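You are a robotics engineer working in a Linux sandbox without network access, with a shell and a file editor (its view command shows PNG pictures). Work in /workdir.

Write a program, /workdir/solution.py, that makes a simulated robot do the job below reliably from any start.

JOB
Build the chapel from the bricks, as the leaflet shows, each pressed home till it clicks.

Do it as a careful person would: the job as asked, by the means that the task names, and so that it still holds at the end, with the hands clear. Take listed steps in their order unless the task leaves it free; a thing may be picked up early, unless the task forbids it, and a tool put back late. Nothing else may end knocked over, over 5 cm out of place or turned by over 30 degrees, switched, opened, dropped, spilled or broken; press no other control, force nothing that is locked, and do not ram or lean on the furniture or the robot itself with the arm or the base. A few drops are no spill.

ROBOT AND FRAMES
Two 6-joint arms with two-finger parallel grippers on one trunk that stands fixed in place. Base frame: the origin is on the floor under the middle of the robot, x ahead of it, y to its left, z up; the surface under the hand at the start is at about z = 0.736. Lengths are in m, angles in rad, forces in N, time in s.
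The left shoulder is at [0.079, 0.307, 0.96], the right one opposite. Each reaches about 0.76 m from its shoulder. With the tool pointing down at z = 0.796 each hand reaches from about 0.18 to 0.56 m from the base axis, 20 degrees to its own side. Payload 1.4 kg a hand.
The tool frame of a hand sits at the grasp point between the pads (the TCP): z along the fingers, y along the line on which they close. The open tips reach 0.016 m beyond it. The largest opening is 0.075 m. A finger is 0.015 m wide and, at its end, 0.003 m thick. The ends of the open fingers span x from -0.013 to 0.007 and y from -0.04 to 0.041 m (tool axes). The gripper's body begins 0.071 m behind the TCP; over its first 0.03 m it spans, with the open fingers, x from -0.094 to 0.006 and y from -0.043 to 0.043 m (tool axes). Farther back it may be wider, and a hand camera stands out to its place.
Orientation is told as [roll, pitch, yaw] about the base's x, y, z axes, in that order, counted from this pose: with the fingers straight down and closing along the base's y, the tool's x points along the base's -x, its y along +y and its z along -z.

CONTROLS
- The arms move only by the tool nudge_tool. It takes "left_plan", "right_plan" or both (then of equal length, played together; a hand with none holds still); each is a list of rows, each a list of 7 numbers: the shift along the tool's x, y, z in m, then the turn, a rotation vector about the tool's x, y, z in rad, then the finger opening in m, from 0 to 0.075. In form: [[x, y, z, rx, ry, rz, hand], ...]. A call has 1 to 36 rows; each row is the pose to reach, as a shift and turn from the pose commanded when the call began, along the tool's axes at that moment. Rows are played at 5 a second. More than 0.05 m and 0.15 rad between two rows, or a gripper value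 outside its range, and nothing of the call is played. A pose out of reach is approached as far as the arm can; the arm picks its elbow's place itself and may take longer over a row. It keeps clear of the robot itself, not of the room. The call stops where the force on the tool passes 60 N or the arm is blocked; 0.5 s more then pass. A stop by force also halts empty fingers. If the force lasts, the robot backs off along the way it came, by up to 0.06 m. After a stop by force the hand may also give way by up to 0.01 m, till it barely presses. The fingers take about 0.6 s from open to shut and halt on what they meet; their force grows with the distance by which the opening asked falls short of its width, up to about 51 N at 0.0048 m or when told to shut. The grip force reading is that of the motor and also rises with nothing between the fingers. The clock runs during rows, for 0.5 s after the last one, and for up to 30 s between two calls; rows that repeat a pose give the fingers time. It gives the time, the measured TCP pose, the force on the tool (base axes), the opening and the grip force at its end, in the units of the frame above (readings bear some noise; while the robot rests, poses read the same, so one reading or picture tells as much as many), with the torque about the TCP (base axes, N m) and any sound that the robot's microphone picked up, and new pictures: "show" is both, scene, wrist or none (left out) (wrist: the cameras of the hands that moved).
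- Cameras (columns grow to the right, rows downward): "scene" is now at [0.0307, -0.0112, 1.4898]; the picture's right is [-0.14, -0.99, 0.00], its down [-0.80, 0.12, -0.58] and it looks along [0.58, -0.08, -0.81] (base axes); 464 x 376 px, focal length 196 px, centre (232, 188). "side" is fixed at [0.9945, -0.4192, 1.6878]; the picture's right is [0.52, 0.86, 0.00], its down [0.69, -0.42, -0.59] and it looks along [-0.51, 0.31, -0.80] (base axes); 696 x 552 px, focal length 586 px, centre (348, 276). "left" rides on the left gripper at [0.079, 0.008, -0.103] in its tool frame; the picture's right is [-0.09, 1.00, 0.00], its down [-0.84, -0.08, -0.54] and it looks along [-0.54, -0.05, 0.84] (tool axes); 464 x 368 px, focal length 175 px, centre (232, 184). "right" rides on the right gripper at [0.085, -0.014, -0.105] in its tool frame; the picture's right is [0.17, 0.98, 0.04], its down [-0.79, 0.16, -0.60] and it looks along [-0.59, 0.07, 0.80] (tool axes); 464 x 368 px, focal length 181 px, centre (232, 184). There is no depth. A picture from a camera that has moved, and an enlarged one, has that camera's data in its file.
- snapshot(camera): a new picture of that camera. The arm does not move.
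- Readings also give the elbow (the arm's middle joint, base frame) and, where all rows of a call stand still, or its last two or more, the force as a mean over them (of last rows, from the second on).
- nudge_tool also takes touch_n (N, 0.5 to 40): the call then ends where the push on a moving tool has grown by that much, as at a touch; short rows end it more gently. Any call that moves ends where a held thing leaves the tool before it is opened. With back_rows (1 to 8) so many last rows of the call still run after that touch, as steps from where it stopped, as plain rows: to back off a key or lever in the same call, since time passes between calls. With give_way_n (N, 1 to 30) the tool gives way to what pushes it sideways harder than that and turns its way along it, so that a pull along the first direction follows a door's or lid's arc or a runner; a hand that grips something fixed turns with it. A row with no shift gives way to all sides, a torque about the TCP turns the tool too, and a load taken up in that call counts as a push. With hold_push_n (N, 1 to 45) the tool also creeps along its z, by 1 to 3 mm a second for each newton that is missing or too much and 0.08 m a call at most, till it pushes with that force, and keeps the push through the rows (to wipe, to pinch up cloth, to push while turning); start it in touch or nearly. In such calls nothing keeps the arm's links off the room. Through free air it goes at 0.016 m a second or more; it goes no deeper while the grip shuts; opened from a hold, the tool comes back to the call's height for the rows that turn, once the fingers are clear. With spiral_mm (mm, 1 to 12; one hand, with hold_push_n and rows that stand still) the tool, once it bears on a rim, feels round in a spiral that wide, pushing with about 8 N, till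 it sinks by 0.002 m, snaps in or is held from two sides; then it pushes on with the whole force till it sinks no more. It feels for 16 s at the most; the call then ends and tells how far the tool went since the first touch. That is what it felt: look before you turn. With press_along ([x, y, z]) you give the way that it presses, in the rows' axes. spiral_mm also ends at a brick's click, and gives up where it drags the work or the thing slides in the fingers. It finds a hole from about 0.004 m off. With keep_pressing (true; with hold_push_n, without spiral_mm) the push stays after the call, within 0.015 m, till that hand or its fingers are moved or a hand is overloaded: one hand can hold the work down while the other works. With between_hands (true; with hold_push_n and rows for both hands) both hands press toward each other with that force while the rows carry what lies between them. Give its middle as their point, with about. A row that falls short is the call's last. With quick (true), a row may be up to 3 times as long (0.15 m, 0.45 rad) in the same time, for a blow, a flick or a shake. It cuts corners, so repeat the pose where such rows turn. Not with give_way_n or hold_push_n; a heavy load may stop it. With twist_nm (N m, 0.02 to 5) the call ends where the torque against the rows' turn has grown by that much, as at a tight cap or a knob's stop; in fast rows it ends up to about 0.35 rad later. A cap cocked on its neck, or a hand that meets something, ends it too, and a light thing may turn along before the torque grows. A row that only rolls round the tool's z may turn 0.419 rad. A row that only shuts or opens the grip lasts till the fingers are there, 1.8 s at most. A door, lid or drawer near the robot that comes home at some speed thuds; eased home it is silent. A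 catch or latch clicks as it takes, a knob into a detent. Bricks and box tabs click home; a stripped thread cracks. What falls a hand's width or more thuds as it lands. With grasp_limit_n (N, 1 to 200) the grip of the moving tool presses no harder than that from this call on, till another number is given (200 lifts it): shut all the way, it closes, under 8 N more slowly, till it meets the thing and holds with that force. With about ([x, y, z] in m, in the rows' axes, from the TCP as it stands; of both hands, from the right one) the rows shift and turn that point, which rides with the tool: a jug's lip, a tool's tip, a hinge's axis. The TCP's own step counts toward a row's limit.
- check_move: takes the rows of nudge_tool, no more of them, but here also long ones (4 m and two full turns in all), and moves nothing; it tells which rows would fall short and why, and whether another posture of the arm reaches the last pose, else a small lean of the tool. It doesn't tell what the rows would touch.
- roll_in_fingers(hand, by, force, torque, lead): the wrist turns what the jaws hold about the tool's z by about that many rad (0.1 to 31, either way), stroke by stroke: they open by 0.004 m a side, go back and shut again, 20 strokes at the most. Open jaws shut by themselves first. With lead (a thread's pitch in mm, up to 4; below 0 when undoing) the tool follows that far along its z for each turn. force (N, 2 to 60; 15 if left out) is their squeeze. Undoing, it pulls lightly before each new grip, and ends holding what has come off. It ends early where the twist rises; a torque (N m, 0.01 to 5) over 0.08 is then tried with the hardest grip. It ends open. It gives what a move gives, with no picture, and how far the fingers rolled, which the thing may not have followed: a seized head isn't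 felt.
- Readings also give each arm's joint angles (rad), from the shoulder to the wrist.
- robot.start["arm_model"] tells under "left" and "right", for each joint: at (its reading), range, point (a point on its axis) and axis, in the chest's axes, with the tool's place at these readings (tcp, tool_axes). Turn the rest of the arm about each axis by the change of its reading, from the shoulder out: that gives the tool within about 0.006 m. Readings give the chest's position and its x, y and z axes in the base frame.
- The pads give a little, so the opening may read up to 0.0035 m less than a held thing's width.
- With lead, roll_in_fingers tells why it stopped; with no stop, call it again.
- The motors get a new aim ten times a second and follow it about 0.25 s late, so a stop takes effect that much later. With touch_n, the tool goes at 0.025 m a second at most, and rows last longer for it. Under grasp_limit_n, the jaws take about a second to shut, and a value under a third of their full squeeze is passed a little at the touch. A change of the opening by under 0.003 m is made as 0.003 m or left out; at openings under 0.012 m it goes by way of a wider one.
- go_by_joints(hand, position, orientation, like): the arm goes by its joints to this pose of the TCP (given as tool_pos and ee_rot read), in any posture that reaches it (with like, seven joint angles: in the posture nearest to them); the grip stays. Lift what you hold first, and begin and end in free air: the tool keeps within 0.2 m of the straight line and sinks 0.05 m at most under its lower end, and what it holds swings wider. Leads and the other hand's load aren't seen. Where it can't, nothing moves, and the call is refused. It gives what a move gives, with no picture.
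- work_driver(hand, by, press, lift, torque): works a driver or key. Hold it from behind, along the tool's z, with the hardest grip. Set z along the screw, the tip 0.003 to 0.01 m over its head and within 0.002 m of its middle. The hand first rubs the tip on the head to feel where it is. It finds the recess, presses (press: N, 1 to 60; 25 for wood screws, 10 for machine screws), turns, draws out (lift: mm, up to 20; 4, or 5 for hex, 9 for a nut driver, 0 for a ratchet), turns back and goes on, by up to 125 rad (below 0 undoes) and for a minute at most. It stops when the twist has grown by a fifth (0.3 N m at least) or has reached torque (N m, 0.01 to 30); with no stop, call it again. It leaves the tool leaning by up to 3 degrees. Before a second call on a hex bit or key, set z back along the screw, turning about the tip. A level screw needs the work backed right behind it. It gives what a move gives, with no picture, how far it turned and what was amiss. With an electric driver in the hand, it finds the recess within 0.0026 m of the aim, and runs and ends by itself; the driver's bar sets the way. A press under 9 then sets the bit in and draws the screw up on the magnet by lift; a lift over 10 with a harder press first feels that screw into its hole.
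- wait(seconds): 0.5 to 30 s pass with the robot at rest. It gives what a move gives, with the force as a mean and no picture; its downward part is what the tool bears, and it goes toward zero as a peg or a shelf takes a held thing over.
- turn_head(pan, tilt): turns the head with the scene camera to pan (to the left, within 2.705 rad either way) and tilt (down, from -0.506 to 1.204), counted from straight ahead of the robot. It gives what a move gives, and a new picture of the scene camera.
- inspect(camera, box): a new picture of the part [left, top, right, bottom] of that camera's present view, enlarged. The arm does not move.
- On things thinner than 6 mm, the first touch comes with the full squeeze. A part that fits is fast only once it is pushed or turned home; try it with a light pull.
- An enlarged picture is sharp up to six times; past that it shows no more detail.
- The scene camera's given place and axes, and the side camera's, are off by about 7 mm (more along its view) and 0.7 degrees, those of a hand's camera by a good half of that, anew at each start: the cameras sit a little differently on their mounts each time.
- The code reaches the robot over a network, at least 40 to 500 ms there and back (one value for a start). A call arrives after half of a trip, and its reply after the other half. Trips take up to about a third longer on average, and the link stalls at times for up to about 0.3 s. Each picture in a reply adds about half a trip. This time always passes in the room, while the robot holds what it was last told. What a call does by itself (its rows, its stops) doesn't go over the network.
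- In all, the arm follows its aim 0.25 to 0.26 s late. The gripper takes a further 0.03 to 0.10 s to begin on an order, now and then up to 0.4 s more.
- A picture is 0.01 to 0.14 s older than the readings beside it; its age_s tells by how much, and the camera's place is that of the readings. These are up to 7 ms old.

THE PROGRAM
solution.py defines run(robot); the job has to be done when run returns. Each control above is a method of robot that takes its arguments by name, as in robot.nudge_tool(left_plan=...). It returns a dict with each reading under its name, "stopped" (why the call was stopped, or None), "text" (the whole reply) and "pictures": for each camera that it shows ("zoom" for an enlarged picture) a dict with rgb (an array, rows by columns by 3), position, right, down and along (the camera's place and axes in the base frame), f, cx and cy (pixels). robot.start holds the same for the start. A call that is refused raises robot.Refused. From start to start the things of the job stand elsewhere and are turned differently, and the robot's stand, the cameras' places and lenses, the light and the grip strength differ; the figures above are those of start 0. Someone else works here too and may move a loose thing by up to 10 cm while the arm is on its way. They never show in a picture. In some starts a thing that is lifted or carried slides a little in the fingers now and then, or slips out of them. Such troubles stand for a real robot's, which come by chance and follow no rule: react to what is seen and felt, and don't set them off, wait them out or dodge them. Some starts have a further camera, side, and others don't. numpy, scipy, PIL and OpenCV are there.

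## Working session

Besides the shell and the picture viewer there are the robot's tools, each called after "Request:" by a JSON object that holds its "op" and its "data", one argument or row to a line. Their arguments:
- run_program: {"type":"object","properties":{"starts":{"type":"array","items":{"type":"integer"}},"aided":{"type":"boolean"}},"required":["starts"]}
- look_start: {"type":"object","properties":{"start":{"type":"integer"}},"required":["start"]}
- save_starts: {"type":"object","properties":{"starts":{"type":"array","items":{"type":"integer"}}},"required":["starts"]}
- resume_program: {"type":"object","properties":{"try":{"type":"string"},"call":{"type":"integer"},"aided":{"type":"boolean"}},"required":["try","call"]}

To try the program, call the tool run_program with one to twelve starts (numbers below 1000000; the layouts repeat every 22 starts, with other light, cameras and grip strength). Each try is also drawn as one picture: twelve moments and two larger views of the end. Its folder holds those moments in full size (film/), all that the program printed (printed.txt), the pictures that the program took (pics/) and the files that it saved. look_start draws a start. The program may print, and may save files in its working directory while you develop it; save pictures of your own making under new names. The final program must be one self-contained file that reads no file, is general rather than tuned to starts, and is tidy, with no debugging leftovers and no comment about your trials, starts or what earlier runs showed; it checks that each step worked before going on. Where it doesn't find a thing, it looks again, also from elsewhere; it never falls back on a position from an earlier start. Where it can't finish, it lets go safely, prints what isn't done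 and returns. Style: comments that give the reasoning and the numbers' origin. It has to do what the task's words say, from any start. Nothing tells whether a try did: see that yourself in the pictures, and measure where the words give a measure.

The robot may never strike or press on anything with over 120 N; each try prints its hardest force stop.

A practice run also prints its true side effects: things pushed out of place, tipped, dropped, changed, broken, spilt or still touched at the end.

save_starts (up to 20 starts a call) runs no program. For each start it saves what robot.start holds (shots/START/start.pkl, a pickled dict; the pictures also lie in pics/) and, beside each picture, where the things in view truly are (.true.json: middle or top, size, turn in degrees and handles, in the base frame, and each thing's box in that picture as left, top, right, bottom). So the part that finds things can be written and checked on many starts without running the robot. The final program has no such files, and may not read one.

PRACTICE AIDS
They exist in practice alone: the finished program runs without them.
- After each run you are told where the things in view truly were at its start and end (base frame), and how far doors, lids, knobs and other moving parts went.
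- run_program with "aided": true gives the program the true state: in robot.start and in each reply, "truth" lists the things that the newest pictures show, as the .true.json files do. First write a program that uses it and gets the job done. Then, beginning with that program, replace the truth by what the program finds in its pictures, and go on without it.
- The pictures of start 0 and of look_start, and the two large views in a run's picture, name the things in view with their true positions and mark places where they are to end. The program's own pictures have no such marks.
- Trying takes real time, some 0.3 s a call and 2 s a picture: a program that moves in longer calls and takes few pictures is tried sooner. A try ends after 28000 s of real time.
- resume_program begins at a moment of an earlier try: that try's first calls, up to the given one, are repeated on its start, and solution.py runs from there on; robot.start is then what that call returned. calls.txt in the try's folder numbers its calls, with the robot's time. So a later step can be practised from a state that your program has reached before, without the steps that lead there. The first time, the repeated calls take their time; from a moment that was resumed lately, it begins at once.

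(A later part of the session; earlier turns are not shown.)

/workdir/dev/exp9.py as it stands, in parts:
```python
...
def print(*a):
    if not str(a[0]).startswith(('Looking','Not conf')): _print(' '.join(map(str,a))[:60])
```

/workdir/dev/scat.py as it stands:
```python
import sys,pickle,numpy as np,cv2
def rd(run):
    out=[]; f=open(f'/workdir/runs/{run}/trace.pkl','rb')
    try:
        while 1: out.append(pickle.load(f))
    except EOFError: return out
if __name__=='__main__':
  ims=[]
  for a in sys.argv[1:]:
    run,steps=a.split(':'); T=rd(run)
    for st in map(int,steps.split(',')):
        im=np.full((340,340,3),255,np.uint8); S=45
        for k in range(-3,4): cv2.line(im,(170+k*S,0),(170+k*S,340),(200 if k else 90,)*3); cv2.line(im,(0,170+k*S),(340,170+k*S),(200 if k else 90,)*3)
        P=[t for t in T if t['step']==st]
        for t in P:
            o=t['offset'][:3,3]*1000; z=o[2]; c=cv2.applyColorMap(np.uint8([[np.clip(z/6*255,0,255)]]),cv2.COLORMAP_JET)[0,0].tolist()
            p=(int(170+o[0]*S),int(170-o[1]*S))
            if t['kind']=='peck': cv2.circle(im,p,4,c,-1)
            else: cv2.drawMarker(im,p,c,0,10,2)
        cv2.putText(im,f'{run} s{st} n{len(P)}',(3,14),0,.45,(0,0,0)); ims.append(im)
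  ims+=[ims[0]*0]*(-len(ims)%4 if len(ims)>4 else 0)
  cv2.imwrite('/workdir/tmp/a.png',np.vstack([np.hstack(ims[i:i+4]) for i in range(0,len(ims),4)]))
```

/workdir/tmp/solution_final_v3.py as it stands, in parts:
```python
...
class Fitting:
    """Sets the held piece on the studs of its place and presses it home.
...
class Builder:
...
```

View /workdir/tmp/last_057.png

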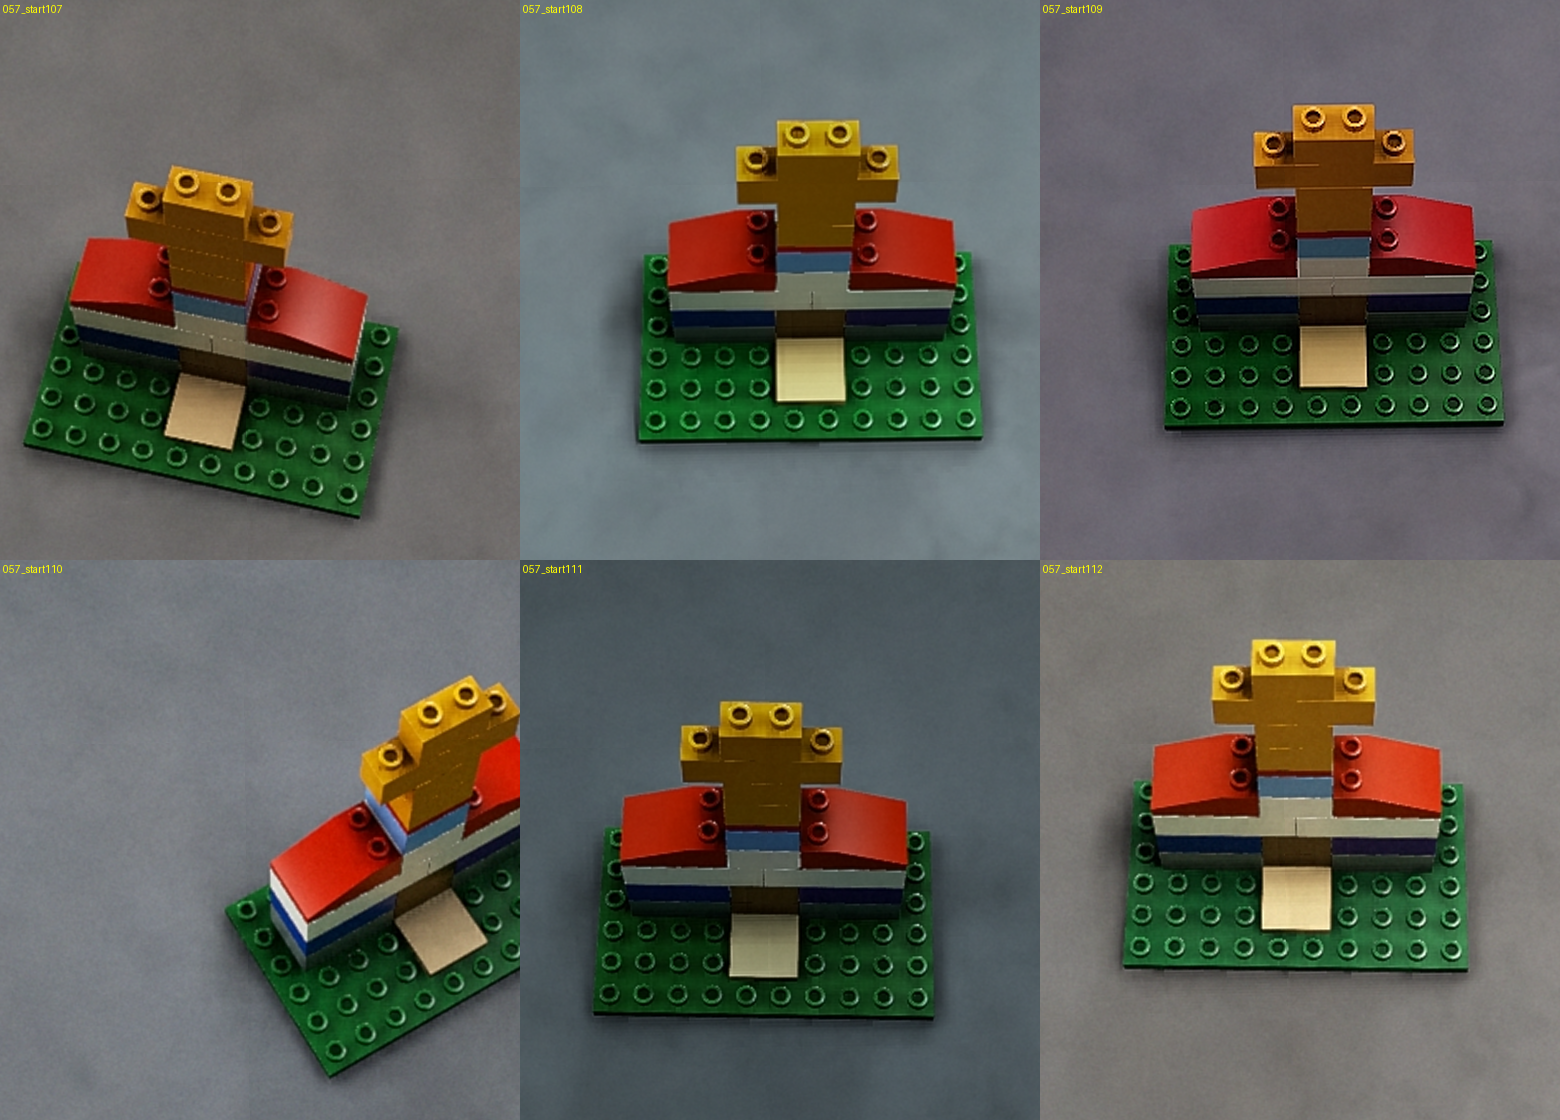

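```bash
cd /workdir && sed -n 1062,1135p solution.py; sed -n 2000,2300p solution.py
```

```text
            for arm in self.room.arms:
                arm.aim = None
        return reply

    def tool_at(self, joints):
        return shifted(chain(self.side, joints + self.error[:6])[0], self.error[6:])

    @property
    def tool(self):
        return self.tool_at(self.joints)

    @property
    def camera(self):
        return self.tool @ self.mount

    def joints_for(self, tool):
        return solve(self.side, shifted(tool, -self.error[6:]))[0] - self.error[:6]

    def radius(self, points):
        """How far points are from the upright axis that the arm turns about."""
        return norm(points[..., :2] - SHOULDER[:2] * (1, self.side) - self.error[6:8])

    def outward(self, points):
        away = (points - SHOULDER * (1, self.side, 1) - self.error[6:]) * (1, 1, 0)
        return away / norm(away)[..., None]

    def reaches(self, tool, spare=0.004):
        """Whether the pose is in reach, with room in every joint for the lag and the run-up."""
        joints, slack = solve(self.side, shifted(tool, -self.error[6:]))
        joints = joints - self.error[:6]
        return slack > spare and (joints > JOINT_LOW + 0.08).all() and (joints < JOINT_HIGH - 0.08).all()

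    def joints_near(self, tool, inward=0.0):
        """Joint angles for a pose, drawn toward the arm's axis by inward or as far as it takes to reach it."""
        for _ in range(20):
            joints, slack = solve(self.side, shifted(tool, -self.error[6:] - inward * self.outward(tool[:3, 3])))
            if slack > 0.002:
                break
            inward += 0.0025 - slack
        return np.clip(joints - self.error[:6], JOINT_LOW + 0.05, JOINT_HIGH - 0.05)

    # ------------------------------------------------------------ seeing

    def look(self, point, reach):
        """An enlarged picture that shows at least reach on every side of a point in the room."""
        lens, point = self.lens, apply(inverse(self.camera), point)
        size = np.array(lens['rgb'].shape[1::-1], float)
        depth = max(point[2], 0.03)
        half = size / 2 * np.clip(reach / depth * lens['f'] / (size[1] / 2), 1 / 5.5, 1)
        middle = np.clip(lens['f'] * point[:2] / depth + (lens['cx'], lens['cy']), half, size - half)
        box = np.concatenate([middle - half, middle + half]).tolist()
        for _ in range(3):   # after a fast move the arm creeps on for a while, and a picture is older than its pose
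            view = View(self.robot.inspect(camera=self.name, box=box)['pictures']['zoom'])
            crept = norm(view.frame[:3, 3] - (chain(self.side, self.joints)[0] @ self.told_mount)[:3, 3])
            self.joints = solve(self.side, view.frame @ inverse(self.told_mount))[0]
            if crept < 0.002:
                break
        return view

    def blinds(self, opening=None):
        """The fingers as things that hide others, in the camera's frame."""
        half = (self.width if opening is None else opening) / 2
        return [(FINGERS[side], inverse(self.mount) @ pose((0, side * half, 0)), 0.001) for side in (-1, 1)]

    def find_own_fingers(self):
        """Fits the open fingers' outline, which tells how the camera truly sits on its bracket."""
        view, rows = self.look(self.tool[:3, 3], 0.046), finger_edges(self.width)
        told, tries = inverse(self.told_mount), []
        for lift in (-0.006, 0, 0.006):
            frame = shifted(told, lift * told[:3, 3] / norm(told[:3, 3]))
            scores = view.slide(rows, frame, 30, 2)
            shift = np.array(np.unravel_index(scores.argmax(), scores.shape))[::-1] - 30
            frame = shifted(frame, np.append(shift * 2 * frame[2, 3] / view.f, 0))
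            frame = view.refine(rows, frame, [0.004] * 3 + [0.007] * 3, prior=told)
    def press(self, point, force):
        """Presses for a second, and goes back to a light touch in the same call.

        An arm that is left pressing hard may drop its aim without telling. The next rows, which count
        from that aim, would then fling it upward.
        """
        self.bear_down(point, TOUCH + (force - TOUCH) * np.array([0.4, 0.7, 0.9, 1, 1, 1, 1, 1, 0.6, 0.25, 0]))

    def ease_off(self, point):
        self.bear_down(point, np.multiply((1, 0.5, 0.1, 0), TOUCH) if self.aim is not None else (0,))

    def press_on_top(self, piece, grasp):
        """Presses on a built piece with the shut fingertips, till no click is due. They pass on no twist."""
        with self.trying(piece, grasp):
            self.grip(0)
            self.travel(shifted(piece.frame @ grasp.hand, UP * 0.025))
            self.sight(piece, 0.008)
            self.settle_on(piece, grasp.hand, 0.002, 0.0015)
        point = apply(piece.frame @ grasp.hand, TIP)
        self.bear_down(point, np.multiply((0.1, 0.6, 1, 1), TOUCH))
        for force in PRESSES:
            self.press(point, force)
            if not self.room.clicks_due or self.aim is None:
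                break
        self.ease_off(point)
        self.rise()

    def bringing(self, frame):
        """The tool's pose that brings the held piece to frame."""
        return frame @ inverse(self.mount @ self.held)

    def release(self, opening):
        self.piece = None
        self.play([self.joints] * 3, opening)
        self.rise()
        self.check()

    def clutter(self, frame):
        """The length of sharp edges, but for those of known things, where the held piece is to come down."""
        shape, back = self.piece.shape, inverse(self.camera)
        view = self.look(frame[:3, 3], shape.radius + 0.02)
        scale = view.f / apply(back, frame[:3, 3])[2]
        spot = grown(silhouettes(view, [(shape, back @ frame)]), round(0.004 * scale))
        load = [(part, self.held @ slot) for part, slot in self.parts_of(self.piece)]
        hidden = silhouettes(view, self.scenery() + self.blinds() + load)
        fine, coarse = (np.hypot(*view.slopes(blur)).max(axis=2) for blur in (0.8, 2.5))
        steep = (fine > 0.25) & (fine > 0.7 * coarse)   # a shadow's soft edge reads higher the more it is blurred
        return (steep & spot & ~grown(hidden, round(0.006 * scale))).sum() / 3 / scale   # such an edge is 3 pixels wide

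    def let_down(self):
        """Sets the held piece on a free spot without looking."""
        frame = self.room.spot_for(self)
        if frame is not None:
            self.travel(self.bringing(shifted(frame, UP * LOOK_HEIGHT)))
            self.glide(self.bringing(frame))
            self.release(self.grasp.opening)

    def set_down(self, frame, just_surveyed=False):
        piece = self.piece
        self.travel(self.bringing(shifted(frame, UP * LOOK_HEIGHT)))
        with suppress(Mishap):   # a piece that sits oddly in the fingers has to be put down all the same
            self.see_held()
        if not just_surveyed and self.clutter(frame) > 0.03:
            raise Mishap(f'something lies where the {piece.name} was to be set down')
        # Aiming 4 mm low makes sure that the piece stands before it is let go; the soft arm then presses with some 2 N.
        self.glide(self.bringing(shifted(frame, -UP * 0.004)))
        self.check()
        piece.frame, piece.perched = levelled(self.camera @ self.held), False
        self.release(self.grasp.opening)
        self.sight(piece, 0.01)


# ---------------------------------------------------------------- fitting a piece on its studs

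class Fitting:
    """Sets the held piece on the studs of its place and presses it home.

    The studs only take a piece that is within half a millimetre, the arm lands it within about
    one, and a piece that is slid over the studs drags the light base plate along. So the piece
    is set down lightly, measured, lifted and set down anew, till it sinks onto the studs.
    """

    TRIES = 40
    LIFT = 0.01          # between tries; the piece then stays below the top of a neighbour
    # The pictures show a piece 4.6 mm above its place on top of the studs, 3.2 mm on their lead-in, 0.3 mm when home.
    ON_TOPS, ENTERED, HOME = 0.0046, 0.0039, 0.0019
    # The measure is least sure along the line of sight, so later tries are spread out that way.
    SEARCH = np.array([0, 0, 0, 0, 0, 0, 0.6, -0.6, 0, 1.2, -1.2]) / 1000
    SPREAD = (0.005, 0.005, 0.002, 0.03, 0.03, 0.05)

    def __init__(self, hand, slot):
        self.hand, self.room, self.slot, self.shape = hand, hand.room, slot, hand.piece.shape
        self.place = self.room.plate.frame @ slot
        self.parts = [(shape, inverse(slot) @ frame) for shape, frame in chapel_parts(self.room.built)]
        self.beside = [(shape, frame) for shape, frame in self.parts[1:] if abs(frame[2, 3]) < 0.001]
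        # The side on which the piece will touch a neighbour, in the place's axes.
        self.toward = np.zeros(3)
        for way in ((1, 0, 0), (-1, 0, 0), (0, 1, 0), (0, -1, 0)):
            nudged = footprint(self.shape, pose(np.multiply(way, 0.002)))
            if any(overlap(nudged, footprint(*part)) > 1e-5 for part in self.beside):
                self.toward += way
        self.offset = None   # the piece's pose, as seen from its place
        self.slant = None    # the line of sight to the piece, per unit of descent
        self.quality = 0     # of the last fit of the chapel
        self.rests = []      # the heights measured while the piece rested on top of the studs
        self.slid = False    # whether it has moved in the fingers since then

    def measure(self, wide=False, pressed=False):
        """Measures the piece and the chapel in one picture, so that the camera's errors cancel.

        Pressed, the links bend by more than the readings tell, but the piece stays where it was on the studs.
        """
        hand = self.hand
        view = hand.look((apply(hand.camera @ hand.held, self.shape.middle) + self.place[:3, 3]) / 2, 0.1 if wide else 0.047)
        guess = hand.held @ inverse(self.offset) if pressed else inverse(hand.camera) @ self.place
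        if not wide:
            self.slid = hand.has_slid(view, [(shape, guess @ frame, 0.001) for shape, frame in self.beside])
        blinds = hand.blinds() + [(self.shape, hand.held, 0.001)]
        if wide:
            seen, quality = locate_on_studs(view, self.parts, guess, 0.014, self.SPREAD, blinds,
                                            turns=(-0.1, -0.05, 0, 0.05, 0.1), lifts=(-0.005, 0, 0.005))
        else:
            seen, quality = locate(view, self.parts, guess, 0.005, self.SPREAD, blinds=blinds, keep=2,
                                   lifts=(0, 0.003) if pressed else (0,))
            # A close picture may match one stud off; a wide one shows the plate's outline as well.
            if quality < self.quality - 0.08 or norm((inverse(guess) @ seen)[:2, 3]) > 0.005:
                return self.measure(True, pressed)
        self.quality = quality
        if quality < 0.6:
            raise Mishap('the chapel is not where it was seen')
        self.place, self.offset = hand.camera @ seen, inverse(seen) @ hand.held
        self.slant = apply(hand.held, self.shape.middle) @ seen[:3, :3]
        self.slant /= -self.slant[2]
        self.room.plate.frame = levelled(self.place) @ inverse(self.slot)
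        return seen

    def hover(self):
        """Brings the piece over its place, 5 mm off from a neighbour."""
        hand, expected = self.hand, levelled(self.place)
        hand.travel(hand.bringing(expected @ pose(UP * HOVER_HEIGHT - 0.005 * self.toward)))
        hand.see_held()
        self.rests, self.slid = [], False
        seen = self.measure(wide=True)
        if norm(self.place[:3, 3] - expected[:3, 3]) > 0.02:
            raise Mishap('the base plate has been moved')
        expected[2, 3] = TABLE + self.slot[2, 3]
        hand.learn(seen, expected, (0.008, 0.008, 0.002, 0.008, 0.008, 0.05))
        self.place = hand.camera @ seen

    def rates(self):
        """How the piece shifts and turns, in its place's axes, per joint."""
        hand = self.hand
        axes = chain(hand.side, hand.joints + hand.error[:6])[1]
        rates = jacobian(axes, (hand.camera @ hand.held)[:3, 3] - hand.error[6:])
        return np.vstack([self.place[:3, :3].T @ rates[:3], self.place[:3, :3].T @ rates[3:]])

    def correction(self, miss, joints):
        """The turns of these joints that best undo a miss, and what is left of it, in what the studs allow."""
        allowed = np.array([0.00025, 0.00025, 0.00025, 0.02, 0.02, 0.0004 / self.shape.radius])
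        rates = self.rates() * joints / allowed[:, None]
        turns = np.linalg.lstsq(rates, -miss / allowed, rcond=None)[0]
        return turns, norm(rates @ turns + miss / allowed)

    def peck(self, landing, moving, height):
        """Lifts the piece and sets it down at the joint angles landing, coming toward the neighbour if there is one."""
        hand, toward = self.hand, self.place[:3, :3] @ self.toward
        outward = flat(0, 0, 0, landing[0] + hand.error[0])[:3, 0]
        back = height * self.place[:3, 2] - 0.003 * outward * (outward @ toward)
        aims, run = hand.descent(landing, back, np.where(self.toward @ self.rates()[:3] < 0, -1, 1), moving)
        # Aiming 3 mm too deep keeps the lifting joints running, and the path straight, till the piece touches.
        drop = run * hand.LIFTING
        aims += [landing + drop * deeper / height + hand.lag(np.sign(drop)) for deeper in (0, 0.003)]
        aims += [aims[-1] + hand.pushing(-TOUCH * UP, self.place[:3, 3], landing)] * 2
        self.room.clicks_due = max(self.room.clicks_due, 1)   # any click so far was another piece's
        hand.play(aims)
        hand.check()

    def at_height(self, height):
        """Where the line of sight to the piece passes this height above the place.

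        A picture tells directions to 0.05 mm here, but distances only to about 1 mm.
        """
        return self.offset[:3, 3] + self.slant * (self.offset[2, 3] - height)

    def position(self):
        """Where the piece is. The error in distance is the same in each picture, and shows when it rests on the studs."""
        return self.at_height(self.offset[2, 3] + self.ON_TOPS - np.median(self.rests or self.ON_TOPS))

    def position_if_entered(self):
        """The point of the line of sight that is most nearly over the place."""
        along = self.offset[:2, 3] @ self.slant[:2] / (self.slant[:2] @ self.slant[:2])
        return self.offset[:3, 3] - along * self.slant

    def may_have_entered(self):
        point = self.position_if_entered()
        return norm(point[:2]) < 0.0009 and -0.0015 < point[2] < self.ON_TOPS + 0.0005

    def has_entered(self):
        point = self.position()
        return self.may_have_entered() and point[2] < self.ENTERED and norm(point[:2]) < 0.0025

    def is_home(self):
        sunk = self.position_if_entered()[2]
        if not self.room.clicks_due and self.may_have_entered() and sunk < 0.0012:   # the click makes up for the distance
            return True
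        return self.has_entered() and (self.position()[2] + sunk) / 2 < self.HOME

    def press(self):
        """Presses harder and harder till the piece is seen to be home and has clicked. True if the studs have it."""
        hand = self.hand
        for force in PRESSES:
            hand.press(self.place[:3, 3], force)
            stopped = hand.aim is None
            self.measure(pressed=True)
            self.room.clicks_due = max(self.room.clicks_due, int(not self.is_home()))
            if not self.room.clicks_due or stopped or force > PRESSES[0] and not self.has_entered():
                break
            if norm((hand.held - hand.measured[0])[:3, 3]) > 0.002:   # the grip passes on no more than this
                break
        hand.ease_off(self.place[:3, 3])
        self.measure(pressed=True)
        # A piece on top of the studs can look home if it lies toward the camera and its distance is in doubt.
        # Without a click, a light pull decides then.
        if self.is_home() and (not self.room.clicks_due or self.rests and not self.slid):
            return True
        return (self.has_entered() or self.slid) and self.comes_along()

    def comes_along(self):
        """Lifts the hand a little and looks if the chapel stays behind. If not, it is put back."""
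        hand, place, height, rise = self.hand, self.place, min(self.offset[2, 3], self.ON_TOPS), 0.01
        hand.rise(0.013)
        self.place = shifted(place, UP * 0.005)
        try:
            self.measure(wide=True)
            rise = self.place[2, 3] - place[2, 3]
            if rise < self.offset[2, 3] - height and tilt_of(self.place) < 0.03:
                return False
        except Mishap:
            if self.room.clicks_due:   # neither seen nor heard: the chapel has been moved away
                raise
        hand.rise(0.002 - rise)   # pushed against the table by its topmost piece, the chapel might come apart
        self.place = shifted(self.place, UP * (place[2, 3] - self.place[2, 3]))
        return True

    def seat(self):
        """Ends with the piece in the fingers and on its studs, and home unless that takes more than the grip."""
        hand, trim, counts, miss = self.hand, np.zeros(6), np.zeros(6), None
        for attempt in range(self.TRIES):
            if not hand.reaches(hand.bringing(self.place @ pose(UP * self.LIFT))):
                raise Mishap('the chapel has shifted out of reach')
            if miss is None or self.slid:
                # Down past the neighbour, well clear of it, and off to the side, to see the piece on top of the studs.
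                self.hover()
                aside = (inverse(self.place) @ hand.tool)[:3, 1].round()
                aim = UP * self.ON_TOPS - 0.004 * self.toward + 0.003 * aside * (aside @ self.toward == 0)
                moving, miss = np.ones(6, bool), None
                self.peck(hand.joints_for(hand.bringing(self.place @ pose(aim))), moving, 0.027)
            else:
                aim = UP * self.ON_TOPS + self.SEARCH[attempt % len(self.SEARCH)] * self.slant * (1, 1, 0)
                for joints in ((1, 2, 3), (0, 1, 2, 3), (0, 1, 2, 3, 5), range(6)):   # the fewer move, the less it scatters
                    moving = np.isin(np.arange(6), joints)
                    turns, left = self.correction(miss - (*aim, 0, 0, 0), moving)
                    if left < 1:
                        break
                self.peck(hand.joints + turns + trim * moving, moving, self.LIFT)
            self.measure()
            resting = abs(self.position()[2] - self.ON_TOPS) < (0.001 if len(self.rests) > 2 else 0.0025)
            if resting and not self.may_have_entered() and self.at_height(self.ON_TOPS) @ self.toward < 0.0001:
                self.rests.append(self.offset[2, 3])
            if self.has_entered() or norm(self.position()[:2]) < 0.0007:
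                if self.press():
                    return
                resting = False
            first, miss = miss is None, np.concatenate([self.position(), turn_of(self.offset)])
            if norm(miss[:3] - aim) > 0.012:   # it has caught on something
                miss = None
            elif resting and not first:
                # What the landings miss by, on average, is a fault of the lags and is trimmed away.
                counts += moving
                fault = np.clip(miss - (*aim, 0, 0, 0), -np.repeat([0.003, 0.03], 3), np.repeat([0.003, 0.03], 3))
                fault *= (1, 1, 0, moving[4], moving[4], moving[5])
                trim += np.maximum(1 / (counts + 1.5), 0.2) * self.correction(fault, moving)[0]
        raise Mishap(f'the {hand.piece.name} does not go onto its studs')

    def slide_back(self, site):
        """Each try drags the base plate a little. The hand that still holds the new piece slides it back to site."""
        hand, plate = self.hand, self.room.plate
        tool = levelled(site @ inverse(plate.frame)) @ hand.tool
        tool[2, 3] = hand.tool[2, 3]
        strayed = norm(footprint(BASE, site) - footprint(BASE, plate.frame)).max()
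        if 0.012 < strayed < 0.06 and hand.reaches(tool) and not self.room.in_the_way(site, 0.004):
            hand.follow([hand.joints_for(tool)], pace=0.02)
            self.place = hand.camera @ hand.held
            self.measure(pressed=True)

    def let_go(self):
        """Opens the fingers and lifts the hand, making sure that the chapel stays behind."""
        hand, free = self.hand, self.hand.grasp.width + 0.0013
        hand.piece, opening = None, hand.grasp.width + (0.002 if self.shape is TILE else 0.014)
        for attempt in range(3):
            hand.play([hand.joints] * 4, opening)
```

```bash
cd /workdir && cat dev/make.py; cat dev/seg.sh; cat dev/bal.py | head -60; ls dev tmp/*.py | head -100; sed -n 700,760p runs/057_start107/calls.txt
```

```text
import glob,sys
src=''.join(open(f).read() for f in sorted(glob.glob('/workdir/src/*.py')))
if sys.argv[1:]==['final']:
    src=''.join(l for l in src.splitlines(True) if not l.rstrip().endswith('#D'))
else:
    src+='\n\n'+open('/workdir/dev/debug.py').read()+''.join(open(f).read() for f in sys.argv[1:])
compile(src,'solution.py','exec'); open('/workdir/solution.py','w').write(src); print(len(src.splitlines()),'lines')
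awk -v a=$2 -v b=$3 '{n=substr($1,2,3)+0} n>=a&&n<=b' /workdir/runs/$1/trace.txt | grep "${4:-peck\|press\|heard\|top\|BUILT\|relax\|lift\|slide\|MISH\|TEXT}" | sed 's/  */ /g;s/\[ /[/g;s/ q .*moved \[[^]]*\]//;s/\(\.[0-9]\)[0-9]/\1/g' | cut -c1-${5:-110}; echo
import glob,re,sys
for f in sorted(glob.glob(f'/workdir/runs/{sys.argv[1]}*/trace.txt')):
    L=open(f).read().split('\n'); bal=0; out=[]; step=0; ev=[]
    for i,l in enumerate(L):
        if 'heard' in l and 'TEXT' not in l:
            bal+=l.count('click')-l.count('pop')
            t=lambda s: ' '.join(s.split()[1:3])
            if 'pop' in l or 'thud' in l: ev.append(f"{l[:5]} s{step+1}{l.split('heard')[1]} {t(L[i-1])} > {t(L[i+1])}")
        m=re.search(r'BUILT (\d+)',l)
        if m: step=int(m[1]); out.append(step-bal)
    print(f.split('/')[-2],''.join('.' if o==0 else str(o) if o>0 else 'abcdefg'[-o-1] for o in out),ev)
tmp/aud.py
tmp/aud2.py
tmp/both.py
tmp/c1.py
tmp/cal.py
tmp/d1.py
tmp/de.py
tmp/e.py
tmp/e1.py
tmp/e2.py
tmp/e3.py
tmp/e4.py
tmp/e5.py
tmp/f.py
tmp/f1.py
tmp/f2.py
tmp/f3.py
tmp/f4.py
tmp/far.py
tmp/far2.py
tmp/g1.py
tmp/g2.py
tmp/g3.py
tmp/g4.py
tmp/h.py
tmp/j.py
tmp/j2.py
tmp/k.py
tmp/k2.py
tmp/l.py
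tmp/l1.py
tmp/l12.py
tmp/lag.py
tmp/lag2.py
tmp/lip.py
tmp/lip2.py
tmp/m.py
tmp/m1.py
tmp/map.py
tmp/o.py
tmp/o2.py
tmp/p1.py
tmp/q.py
tmp/q2.py
tmp/q3.py
tmp/q4.py
tmp/q5.py
tmp/q6.py
tmp/r.py
tmp/r1.py
tmp/r2.py
tmp/r3.py
tmp/reg.py
tmp/reg2.py
tmp/solution_final_v1.py
tmp/solution_final_v2.py
tmp/solution_final_v3.py
tmp/st2.py
tmp/stat.py
tmp/sw.py
tmp/t.py
tmp/t2.py
tmp/t20.py
tmp/t21.py
tmp/t22.py
tmp/t23.py
tmp/t3.py
tmp/t4.py
tmp/t5.py
tmp/t6.py
tmp/undef.py
tmp/v.py

dev:
__pycache__
bal.py
call.py
debug.py
ed.py
ev.py
exp1.py
exp10.py
exp2.py
exp3.py
exp4.py
exp5.py
exp6.py
exp7.py
exp8.py
exp9.py
expbase.py
kin.py
last.py
late.py
lib.py
make.py
mont.py
pc.py
pr.py
presses.py
700 1129.3 s nudge_tool
701 1130.8 s nudge_tool
702 1132.6 s nudge_tool
703 1136.0 s nudge_tool
704 1139.2 s nudge_tool
705 1140.5 s nudge_tool
706 1144.7 s nudge_tool
707 1144.8 s inspect
708 1148.2 s nudge_tool
709 1148.3 s inspect
710 1150.0 s nudge_tool
711 1151.4 s nudge_tool
712 1153.2 s nudge_tool
713 1153.3 s inspect
714 1157.0 s nudge_tool
715 1157.2 s inspect
716 1157.3 s inspect
717 1161.6 s nudge_tool
718 1161.7 s inspect
719 1165.5 s nudge_tool
720 1165.7 s inspect
721 1166.0 s inspect
722 1170.4 s nudge_tool
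723 1170.5 s inspect
724 1174.3 s nudge_tool
725 1174.4 s inspect
726 1178.2 s nudge_tool
727 1178.3 s inspect
728 1182.2 s nudge_tool
729 1182.3 s inspect
730 1185.3 s nudge_tool
731 1185.4 s inspect
732 1188.4 s nudge_tool
733 1188.5 s inspect
734 1191.5 s nudge_tool
735 1191.7 s inspect
736 1195.1 s nudge_tool
737 1195.2 s inspect
738 1198.8 s nudge_tool
739 1199.0 s inspect
740 1200.6 s nudge_tool
741 1200.7 s inspect
742 1202.3 s nudge_tool
743 1202.4 s inspect
744 1204.6 s nudge_tool
745 1206.0 s nudge_tool
746 1207.5 s nudge_tool
747 1207.6 s inspect
748 1210.2 s nudge_tool
749 1210.3 s inspect
750 1212.3 s nudge_tool
751 1213.7 s nudge_tool
752 1213.8 s inspect
753 1217.3 s nudge_tool
754 1217.4 s inspect
755 1220.8 s nudge_tool
756 1220.9 s inspect
757 1224.5 s nudge_tool
758 1224.6 s inspect
759 1226.5 s nudge_tool
760 1227.9 s nudge_tool
```

```bash
cd /workdir && for d in runs/04[7-9]_* runs/05[0-5]_*; do echo "== $d"; head -c 900 $d/printed.txt; echo; tail -2 $d/calls.txt; done; cat dev/debug.py | head -120; cat dev/pc.py
```

```text
== runs/047_start98
The chapel is built.

915 1721.8 s inspect
916 1722.3 s inspect
== runs/047_start99
Not confirmed: a click is still missing after piece 12 of 18
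The chapel is built.

1012 1751.2 s inspect
1013 1751.5 s inspect
== runs/048_start99
-8 0 15 due 1 at -10.3 1.7 11.0 None
-8 0 25 due 0 at -10.7 1.6 10.8 click

751 1304.2 s nudge_tool
752 1306.4 s nudge_tool
== runs/049_start98
heard: None

600 1145.9 s inspect
601 1149.2 s nudge_tool
== runs/050_start98
heard: None

603 1150.1 s inspect
604 1153.4 s nudge_tool
== runs/051_start98
Not confirmed: a click is still missing after piece 10 of 18
built 10

951 1809.5 s nudge_tool
952 1811.8 s nudge_tool
== runs/052_start98
heard: click ['stopped', 'text', 't', 'left_tool_pos', 'left_ee_rot', 'left_wrist_force', 'left_torque', 'left_width', 'left_finger_force', 'left_joint angles', 'left_elbow', 'right_tool_pos', 'right_ee_rot', 'right_wrist_force', 'right_torque', 'right_width', 'right_finger_force', 'right_joint angles', 'right_elbow', 'chest position', 'chest axes', 'head pan, tilt', 'heard', '3.00 times; it has an f, cx and cy of its own', 'pictures', 'arm_model']
heard: None

602 1149.6 s inspect
603 1151.1 s wait
== runs/053_start98
heard: None ['stopped', 'text', '3.07 times; it has an f, cx and cy of its own', 'pictures']
3.07 times; it has an f, cx and cy of its own
heard: None
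heard: None

603 1150.1 s inspect
604 1151.6 s wait
== runs/054_start90
Not confirmed: a click is still missing after piece 9 of 18.
built 9

731 1139.3 s nudge_tool
732 1141.2 s nudge_tool
== runs/055_start90
heard: None

507 783.7 s inspect
508 786.7 s nudge_tool
import pickle as _pk, time as _tm, os as _os
np.set_printoptions(precision=2, suppress=True, linewidth=200, floatmode='maxprec')
_N=[0]; _T0=_tm.time()
def six(F,d=1): return np.r_[F[:3,3]*1000,np.degrees(turn_of(F))].round(d)
def log(*a):
    with open('trace.txt','a') as f: f.write(f'[{_N[0]:03d}] '+' '.join(f'{x:.2f}' if isinstance(x,(float,np.floating)) else str(x) for x in a)+'\n')
def trace(**k):
    with open('trace.pkl','ab') as f: _pk.dump(k,f)
def keep(pic,tag):
    _N[0]+=1; _pk.dump(pic,open(f'k{_N[0]:03d}_{tag}.pkl','wb'))
def shot(view,tag,*items,bad=True):
    _N[0]+=1
    _pk.dump(dict(f=view.f,centre=view.centre,frame=view.frame,png=cv2.imencode('.png',view.rgb,[cv2.IMWRITE_PNG_COMPRESSION,3])[1],items=[([(s.name,f) for s,f in p],F,[(getattr(s,'name',None) or (1 if s is FINGERS[1] else -1),o,m) for s,o,m in b]) for p,F,b in items]),open(f's{_N[0]:03d}_{tag}.pkl','wb'))
class _Tap:
    def __init__(s,r): s._r=r; s.start=r.start; s.Refused=r.Refused
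    def __getattr__(s,n):
        f=getattr(s._r,n)
        def g(**k):
            try: r=f(**k)
            except s.Refused as e: log('REFUSED',n,e); raise
            x=' | '.join(l for l in r['text'].split('\n') if l and not l.startswith(('t:','left_','right_','chest','head ','right joints','left joints','heard','stops so far')))
            if x and n not in('inspect','turn_head','snapshot'): log('    TEXT',n,x[:400])
            if r.get('truth'): _Tap.truth=r['truth']
            return r
        return g
_run=run
def run(robot):
    try: _run(_Tap(robot))
    except Exception:
        import traceback; log('CRASH',traceback.format_exc()); raise
    finally: log('END real',_tm.time()-_T0,'cpu',_tm.process_time())
def dump(b):
    r=b.room; P=lambda p: p and (p.shape.name,p.colour,p.frame)
    _pk.dump(dict(plate=r.plate and r.plate.frame,outline=r.outline,leaflet=r.leaflet,found=[P(p) for p in r.loose],built=r.built,site=b.site,
        hands=[dict(joints=h.joints,error=h.error,mount=h.mount,width=h.width,held=h.held,grasp=h.grasp and tuple(h.grasp),piece=P(h.piece)) for h in b.hands]),open(f'd{_N[0]:03d}.pkl','wb'))
_print=print
def print(*a):
    if not str(a[0]).startswith('Looking'): _print(' '.join(map(str,a))[:60])
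import sys,glob,cv2,numpy as np
run='/workdir/runs/'+sys.argv[1]; a,b=int(sys.argv[2]),int(sys.argv[3]); s=float(sys.argv[4]) if sys.argv[4:] else .5
calls=[l.split() for l in open(run+'/calls.txt') if 'inspect' in l]
zs=sorted(glob.glob(run+'/pics/*_zoom.png'),key=lambda f:int(f.split('/')[-1].split('_')[0]))
ims=[]
for c,z in zip(calls,zs):
    if a<=int(c[0])<=b:
        i=cv2.resize(cv2.imread(z),(int(464*s),int(368*s)),interpolation=cv2.INTER_AREA); cv2.putText(i,c[0]+' '+c[1],(3,12),0,.45,(0,255,255)); ims.append(i)
n=int(1400//ims[0].shape[1]); ims+=[0*ims[0]]*(-len(ims)%n if len(ims)>n else 0)
cv2.imwrite('/workdir/tmp/a.png',np.vstack([np.hstack(ims[i:i+n]) for i in range(0,len(ims),n)]))
```

```bash
cd /workdir && grep -n "^PRESSES\|^TOUCH" -B2 -A1 solution.py; for r in 057_start107 057_start111; do echo == $r; python3 - $r <<'E'
import sys
L=[l.split() for l in open(f'/workdir/runs/{sys.argv[1]}/calls.txt')]
t=[float(l[1]) for l in L]; n=[l[3] for l in L]
runs=[]
i=1
while i<len(L):
    j=i
    while j<len(L) and n[j]=='nudge_tool' and 2.7<t[j]-t[j-1]<4.2: j+=1
    if j-i>=3: runs.append((int(L[i][0]),j-i))
    i=max(j,i+1)
print(runs)
E
done; cat dev/presses.py | head -30
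```

```text
1371-LOOK_HEIGHT = 0.04     # from this far above a grasp the open fingers clear the loose bricks
1372-HOVER_HEIGHT = 0.034   # a brick held this far above its place clears the studs of its neighbour
1373:TOUCH = 8              # N; sinks a piece that has found its studs by a millimetre or more
1374:PRESSES = (15, 25, 36, 46, 54)   # a push fit takes up to 38 N and the friction eats up to 15 N; calls stop at 60 N
1375-# Leaning the hand outward lengthens the reach; standing it up keeps its camera off the robot's body.
== 057_start107
[(20, 3), (413, 3), (582, 3), (656, 3), (813, 5), (827, 5), (841, 5), (855, 5), (869, 5), (887, 5), (901, 5), (915, 5), (1042, 4)]
== 057_start111
[(204, 3), (304, 3), (431, 3), (567, 5), (581, 5), (595, 5), (609, 5), (625, 5), (639, 5), (653, 5), (705, 4), (813, 3), (914, 4), (1031, 4)]
import sys; sys.path.insert(0,'/workdir/dev')
from scat import *
for run in sys.argv[1:]:
    T=rd(run); print('==',run)
    for st in range(18):
        P=[t for t in T if t['step']==st]
        if not P: continue
        k=max(i for i,t in enumerate(P) if t['kind']=='peck')
        rest=[t['offset'][2,3]*1000 for t in P[:k] if t['kind']=='peck']
        o=P[-1]['offset'][:3,3]*1000
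        print(st,P[0]['arm'][0],'n',len(rest)+1,'rest %.1f'%(np.median(rest) if rest else np.nan),'| %.1f'%(P[k]['offset'][2,3]*1000),' '.join('%d:%.1f%s'%(t['force'],t['offset'][2,3]*1000,'*'*t['clicks']) for t in P[k+1:]),'| xy %.1f %.1f'%tuple(o[:2]))
```

```bash
cd /workdir && awk 'NR>1{printf "%s %.1f %s; ", $1, $2-p, substr($4,1,4)} {p=$2}' <(sed -n 770,815p runs/057_start107/calls.txt); echo; echo; awk 'NR>1{printf "%s %.1f %s; ", $1, $2-p, substr($4,1,4)} {p=$2}' <(sed -n 520,569p runs/057_start111/calls.txt); python3 dev/pc.py 057_start107 775 812 0.5
```

```text
771 2.0 nudg; 772 0.1 insp; 773 3.9 nudg; 774 1.5 nudg; 775 0.1 insp; 776 0.2 insp; 777 4.3 nudg; 778 0.1 insp; 779 3.8 nudg; 780 0.1 insp; 781 3.8 nudg; 782 0.1 insp; 783 3.8 nudg; 784 0.1 insp; 785 3.1 nudg; 786 0.1 insp; 787 3.0 nudg; 788 0.2 insp; 789 3.0 nudg; 790 0.1 insp; 791 3.4 nudg; 792 0.1 insp; 793 3.7 nudg; 794 0.1 insp; 795 1.6 nudg; 796 0.1 insp; 797 1.6 nudg; 798 1.4 nudg; 799 0.1 insp; 800 2.7 nudg; 801 0.1 insp; 802 2.0 nudg; 803 1.4 nudg; 804 0.1 insp; 805 3.5 nudg; 806 0.1 insp; 807 3.4 nudg; 808 0.1 insp; 809 3.7 nudg; 810 0.1 insp; 811 1.8 nudg; 812 1.4 nudg; 813 2.9 nudg; 814 2.8 nudg; 815 2.8 nudg; 

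521 0.2 insp; 522 1.7 nudg; 523 1.4 nudg; 524 2.0 nudg; 525 0.1 insp; 526 4.3 nudg; 527 3.3 nudg; 528 2.4 nudg; 529 0.2 insp; 530 0.1 insp; 531 4.1 nudg; 532 0.2 insp; 533 3.8 nudg; 534 0.1 insp; 535 3.9 nudg; 536 0.1 insp; 537 3.8 nudg; 538 0.1 insp; 539 3.2 nudg; 540 0.1 insp; 541 3.0 nudg; 542 0.1 insp; 543 3.0 nudg; 544 0.1 insp; 545 3.0 nudg; 546 0.1 insp; 547 3.6 nudg; 548 0.1 insp; 549 1.6 nudg; 550 0.1 insp; 551 1.6 nudg; 552 1.5 nudg; 553 0.1 insp; 554 2.4 nudg; 555 0.2 insp; 556 1.7 nudg; 557 1.4 nudg; 558 0.1 insp; 559 3.5 nudg; 560 0.1 insp; 561 3.4 nudg; 562 0.0 insp; 563 3.5 nudg; 564 0.1 insp; 565 1.8 nudg; 566 1.4 nudg; 567 2.9 nudg; 568 2.8 nudg; 569 2.8 nudg; 
```

View /workdir/tmp/a.png

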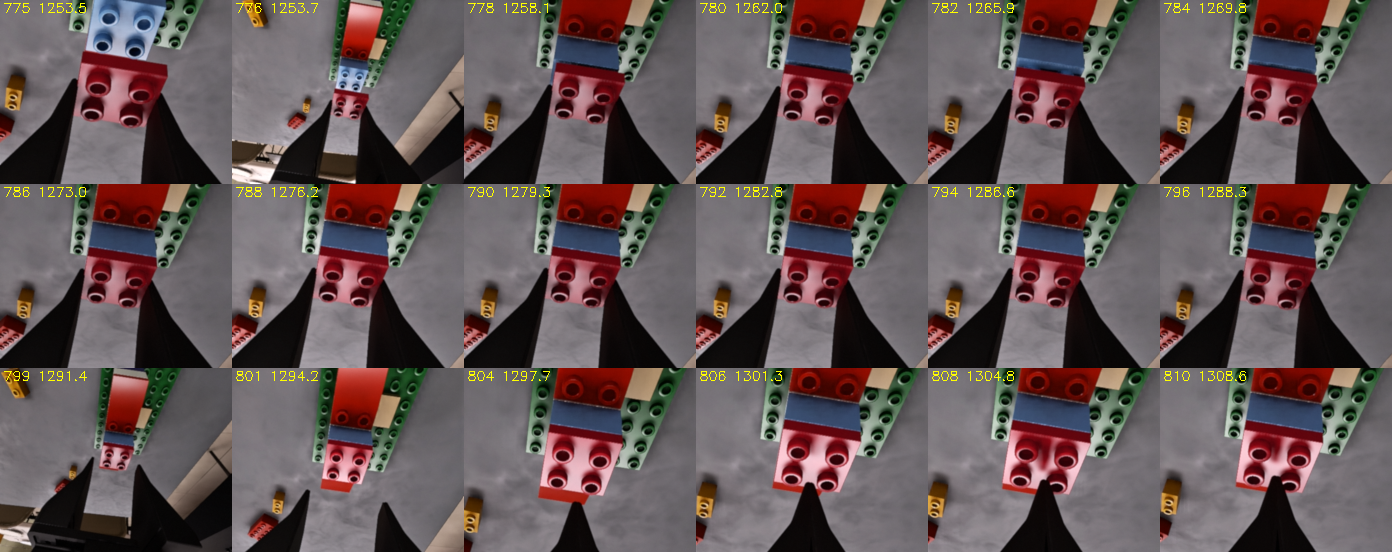

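```bash
cd /workdir && cat > solution.py <<'E'
def run(robot):
    print('heard:', robot.start.get('heard'), robot.start['t'])
E
```

```text
(no output)
```

Request:
{"op": "resume_program", "data": {
  "try": "057_start111",
  "call": 538
}}

```text
start 111: the program ran to its end; ended at 885 s after 0 calls; force stops 0; side effects: chapel is still touched; picture: runs/058_start111/film.png
truly, at the start (base frame, m): green base plate middle [0.509, -0.04, 0.743], turned -104.0 degrees; beige two-by-two building tile middle [0.457, -0.374, 0.741], turned -55.0 degrees; brown two-by-two brick middle [0.611, -0.481, 0.749], turned 97.0 degrees; grey two-by-three brick middle [0.338, -0.128, 0.749], turned -117.0 degrees; grey two-by-three brick middle [0.251, -0.317, 0.749], turned -172.0 degrees; blue two-by-three brick middle [0.643, 0.113, 0.749], turned -90.0 degrees; brown two-by-two brick middle [0.481, 0.151, 0.749], turned 5.0 degrees; purple two-by-three brick middle [0.552, 0.201, 0.749], turned 122.0 degrees; white two-by-four brick middle [0.677, -0.405, 0.749], turned 94.0 degrees; white two-by-four brick middle [0.449, -0.567, 0.749], turned 66.0 degrees; red two-by-three sloped brick middle [0.704, 0.239, 0.749], turned 92.0 degrees; white two-by-two brick middle [0.512, -0.195, 0.749], turned 151.0 degrees; red two-by-three sloped brick middle [0.371, 0.248, 0.749], turned -67.0 degrees; light blue two-by-two brick middle [0.372, -0.447, 0.749], turned -129.0 degrees; red two-by-two building plate middle [0.345, -0.22, 0.743], turned 52.0 degrees; yellow one-by-two brick middle [0.426, 0.252, 0.749], turned 92.0 degrees
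truly, at the end (base frame, m): green base plate middle [0.341, 0.01, 0.743], turned -92.0 degrees; beige two-by-two building tile middle [0.325, 0.01, 0.747], turned 88.0 degrees; brown two-by-two brick middle [0.357, 0.009, 0.775], turned 178.0 degrees; grey two-by-three brick middle [0.359, 0.049, 0.756], turned -92.0 degrees; grey two-by-three brick middle [0.356, -0.031, 0.756], turned 88.0 degrees; blue two-by-three brick middle [0.359, 0.049, 0.775], turned -92.0 degrees; brown two-by-two brick middle [0.357, 0.009, 0.756], turned -92.0 degrees; purple two-by-three brick middle [0.356, -0.031, 0.775], turned 88.0 degrees; white two-by-four brick middle [0.358, 0.041, 0.794], turned -92.0 degrees; white two-by-four brick middle [0.356, -0.022, 0.798], turned -92.0 degrees; red two-by-three sloped brick middle [0.461, 0.405, 0.749], turned 104.0 degrees; white two-by-two brick middle [0.512, -0.195, 0.749], turned 151.0 degrees; red two-by-three sloped brick middle [0.359, 0.322, 0.749], turned 84.0 degrees; light blue two-by-two brick middle [0.372, -0.447, 0.749], turned -129.0 degrees; red two-by-two building plate middle [0.345, -0.22, 0.743], turned 52.0 degrees; yellow one-by-two brick middle [0.426, 0.252, 0.749], turned 92.0 degrees
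heard: None 885.0
```

Request:
{"op": "resume_program", "data": {
  "try": "057_start107",
  "call": 784
}}

```text
start 107: the program ran to its end; ended at 1270 s after 0 calls; force stops 0; side effects: chapel is still touched; picture: runs/059_start107/film.png
truly, at the start (base frame, m): green base plate middle [0.523, -0.159, 0.742], turned -28.0 degrees; beige two-by-two building tile middle [0.649, -0.295, 0.74], turned 169.0 degrees; brown two-by-two brick middle [0.526, -0.454, 0.748], turned -39.0 degrees; grey two-by-three brick middle [0.378, -0.571, 0.748], turned -78.0 degrees; grey two-by-three brick middle [0.596, 0.018, 0.748], turned 148.0 degrees; blue two-by-three brick middle [0.463, 0.336, 0.748], turned 70.0 degrees; brown two-by-two brick middle [0.37, -0.343, 0.748], turned -65.0 degrees; purple two-by-three brick middle [0.254, -0.261, 0.748], turned 114.0 degrees; white two-by-four brick middle [0.379, 0.184, 0.748], turned 21.0 degrees; white two-by-four brick middle [0.257, -0.423, 0.748], turned -87.0 degrees; red two-by-three sloped brick middle [0.258, 0.114, 0.748], turned 79.0 degrees; white two-by-two brick middle [0.717, 0.261, 0.748], turned 75.0 degrees; red two-by-three sloped brick middle [0.474, 0.035, 0.748], turned 123.0 degrees; light blue two-by-two brick middle [0.614, -0.373, 0.748], turned 11.0 degrees; red two-by-two building plate middle [0.398, -0.258, 0.742], turned -114.0 degrees; yellow one-by-two brick middle [0.482, -0.037, 0.748], turned 88.0 degrees
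truly, at the end (base frame, m): green base plate middle [0.326, 0.023, 0.742], turned -103.0 degrees; beige two-by-two building tile middle [0.31, 0.026, 0.746], turned -103.0 degrees; brown two-by-two brick middle [0.341, 0.019, 0.774], turned 77.0 degrees; grey two-by-three brick middle [0.332, -0.02, 0.755], turned 77.0 degrees; grey two-by-three brick middle [0.35, 0.058, 0.755], turned -103.0 degrees; blue two-by-three brick middle [0.35, 0.058, 0.774], turned -103.0 degrees; brown two-by-two brick middle [0.341, 0.019, 0.755], turned -13.0 degrees; purple two-by-three brick middle [0.332, -0.02, 0.774], turned 77.0 degrees; white two-by-four brick middle [0.348, 0.05, 0.793], turned -103.0 degrees; white two-by-four brick middle [0.334, -0.012, 0.793], turned 77.0 degrees; red two-by-three sloped brick middle [0.35, 0.058, 0.812], turned 77.0 degrees; white two-by-two brick middle [0.341, 0.019, 0.812], turned -13.0 degrees; red two-by-three sloped brick middle [0.332, -0.02, 0.813], turned -103.0 degrees; light blue two-by-two brick middle [0.341, 0.019, 0.832], turned 77.0 degrees; red two-by-two building plate middle [0.341, 0.019, 0.847], turned -13.0 degrees; yellow one-by-two brick middle [0.482, -0.037, 0.748], turned 88.0 degrees
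heard: None 1269.8
```

```bash
cd /workdir; for d in runs/04[7-9]_* runs/05[0-9]_*; do echo $d $(stat -c '%y' $d/printed.txt | cut -c12-19); done | tr '\n' ';'; echo; ls runs/057_start111 | head; ls -t tmp/*.py dev/*.py | head -8; sed -n 1975,2000p tmp/solution_final_v3.py
```

```text
runs/047_start98 21:23:37;runs/047_start99 21:24:28;runs/048_start99 21:58:22;runs/049_start98 22:22:37;runs/050_start98 22:24:35;runs/051_start98 22:42:01;runs/052_start98 22:43:51;runs/053_start98 22:45:27;runs/054_start90 23:09:54;runs/055_start90 23:25:42;runs/056_start102 00:36:28;runs/056_start103 00:26:21;runs/056_start104 00:25:30;runs/056_start105 00:20:15;runs/056_start106 00:26:34;runs/056_start99 00:30:31;runs/057_start107 01:26:23;runs/057_start108 01:22:16;runs/057_start109 01:19:41;runs/057_start110 01:21:55;runs/057_start111 01:24:44;runs/057_start112 01:22:21;runs/058_start111 01:50:23;runs/059_start107 02:19:11;
calls.txt
film
film.png
pics
printed.txt
solution.py
tmp/undef.py
tmp/solution_final_v3.py
dev/exp10.py
dev/state.py
dev/exp9.py
dev/pc.py
dev/late.py
tmp/solution_final_v2.py
            self.held = self.held @ grasp.hand @ inverse(self.grasp.hand)
            self.measured = self.held, self.measured[1]
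        return True

    def rake(self, piece, hand, stroke):
        """Draws a piece over the table with the shut fingertips on its top; the pads grip better than the table."""
        self.travel(shifted(piece.frame @ hand, UP * 0.025), 0)
        self.sight(piece, 0.02, learn=True)
        tool, path = self.tool_at(self.joints_near(piece.frame @ hand)), []
        for share in np.linspace(0, 1, 5):
            joints = self.joints_near(shifted(tool, stroke * share))
            # 2.5 N is more than the joints' friction can take away at full stretch.
            path.append(joints + self.pushing(-2.5 * UP, apply(tool, TIP) + stroke * share, joints))
        self.follow([self.joints_near(shifted(tool, UP * 0.012)), self.joints_for(tool)] + path[:1], pace=0.03)
        self.follow(path, pace=0.05)
        piece.frame = shifted(piece.frame, (self.tool[:3, 3] - tool[:3, 3]) * (1, 1, 0))
        self.rise(0.03)
        self.check()
        self.sight(piece, 0.02)

    def bear_down(self, point, forces):
        """Presses straight down at a point with these forces, one a row. The big joints' friction is added."""
        leads = [self.pushing(-force * UP, point, self.joints) for force in forces]
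        self.play([self.joints + lead + self.lag(np.sign(lead)) * (0, 1, 1, 0, 0, 0) for lead in leads])

    def press(self, point, force):
```

```bash
cd /workdir && cat > dev/light.py <<'E'


class _Stop(BaseException):
    pass
class _Tap:
    n = 0
    def __init__(s, r): s._r = r; s.start = r.start; s.Refused = r.Refused
    def __getattr__(s, name):
        f = getattr(s._r, name)
        def g(**k):
            _Tap.n += 1
            r = f(**k)
            if r.get('heard'): _LOG.append(f"{_Tap.n} heard {r['heard']}")
            return r
        return g
_LOG = []
_measure = Fitting.measure
def _m(self, wide=False, pressed=False):
    r = _measure(self, wide, pressed)
    _LOG.append((_Tap.n, 'measure', self.room.built + 1, 'pressed' if pressed else '', self.offset[:3, 3] * 1000, 'due', self.room.clicks_due))
    return r
Fitting.measure = _m
_firm = Builder.make_firm
def _f(self):
    _LOG.append(f'{_Tap.n} firm {self.room.built} due {self.room.clicks_due}')
    _firm(self)
Builder.make_firm = _f
_print = print
def print(text, *a):
    _print(text, *a)
    if text.startswith('Not conf'): raise _Stop
_run = run
def run(robot):
    try: _run(_Tap(robot))
    except _Stop: pass
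    np.set_printoptions(precision=1, suppress=True)
    open('light.txt', 'w').write('\n'.join(l if isinstance(l, str) else ' '.join(map(str, l)) for l in _LOG))
E
cat tmp/solution_final_v3.py dev/light.py > solution.py
```

```text
(no output)
```

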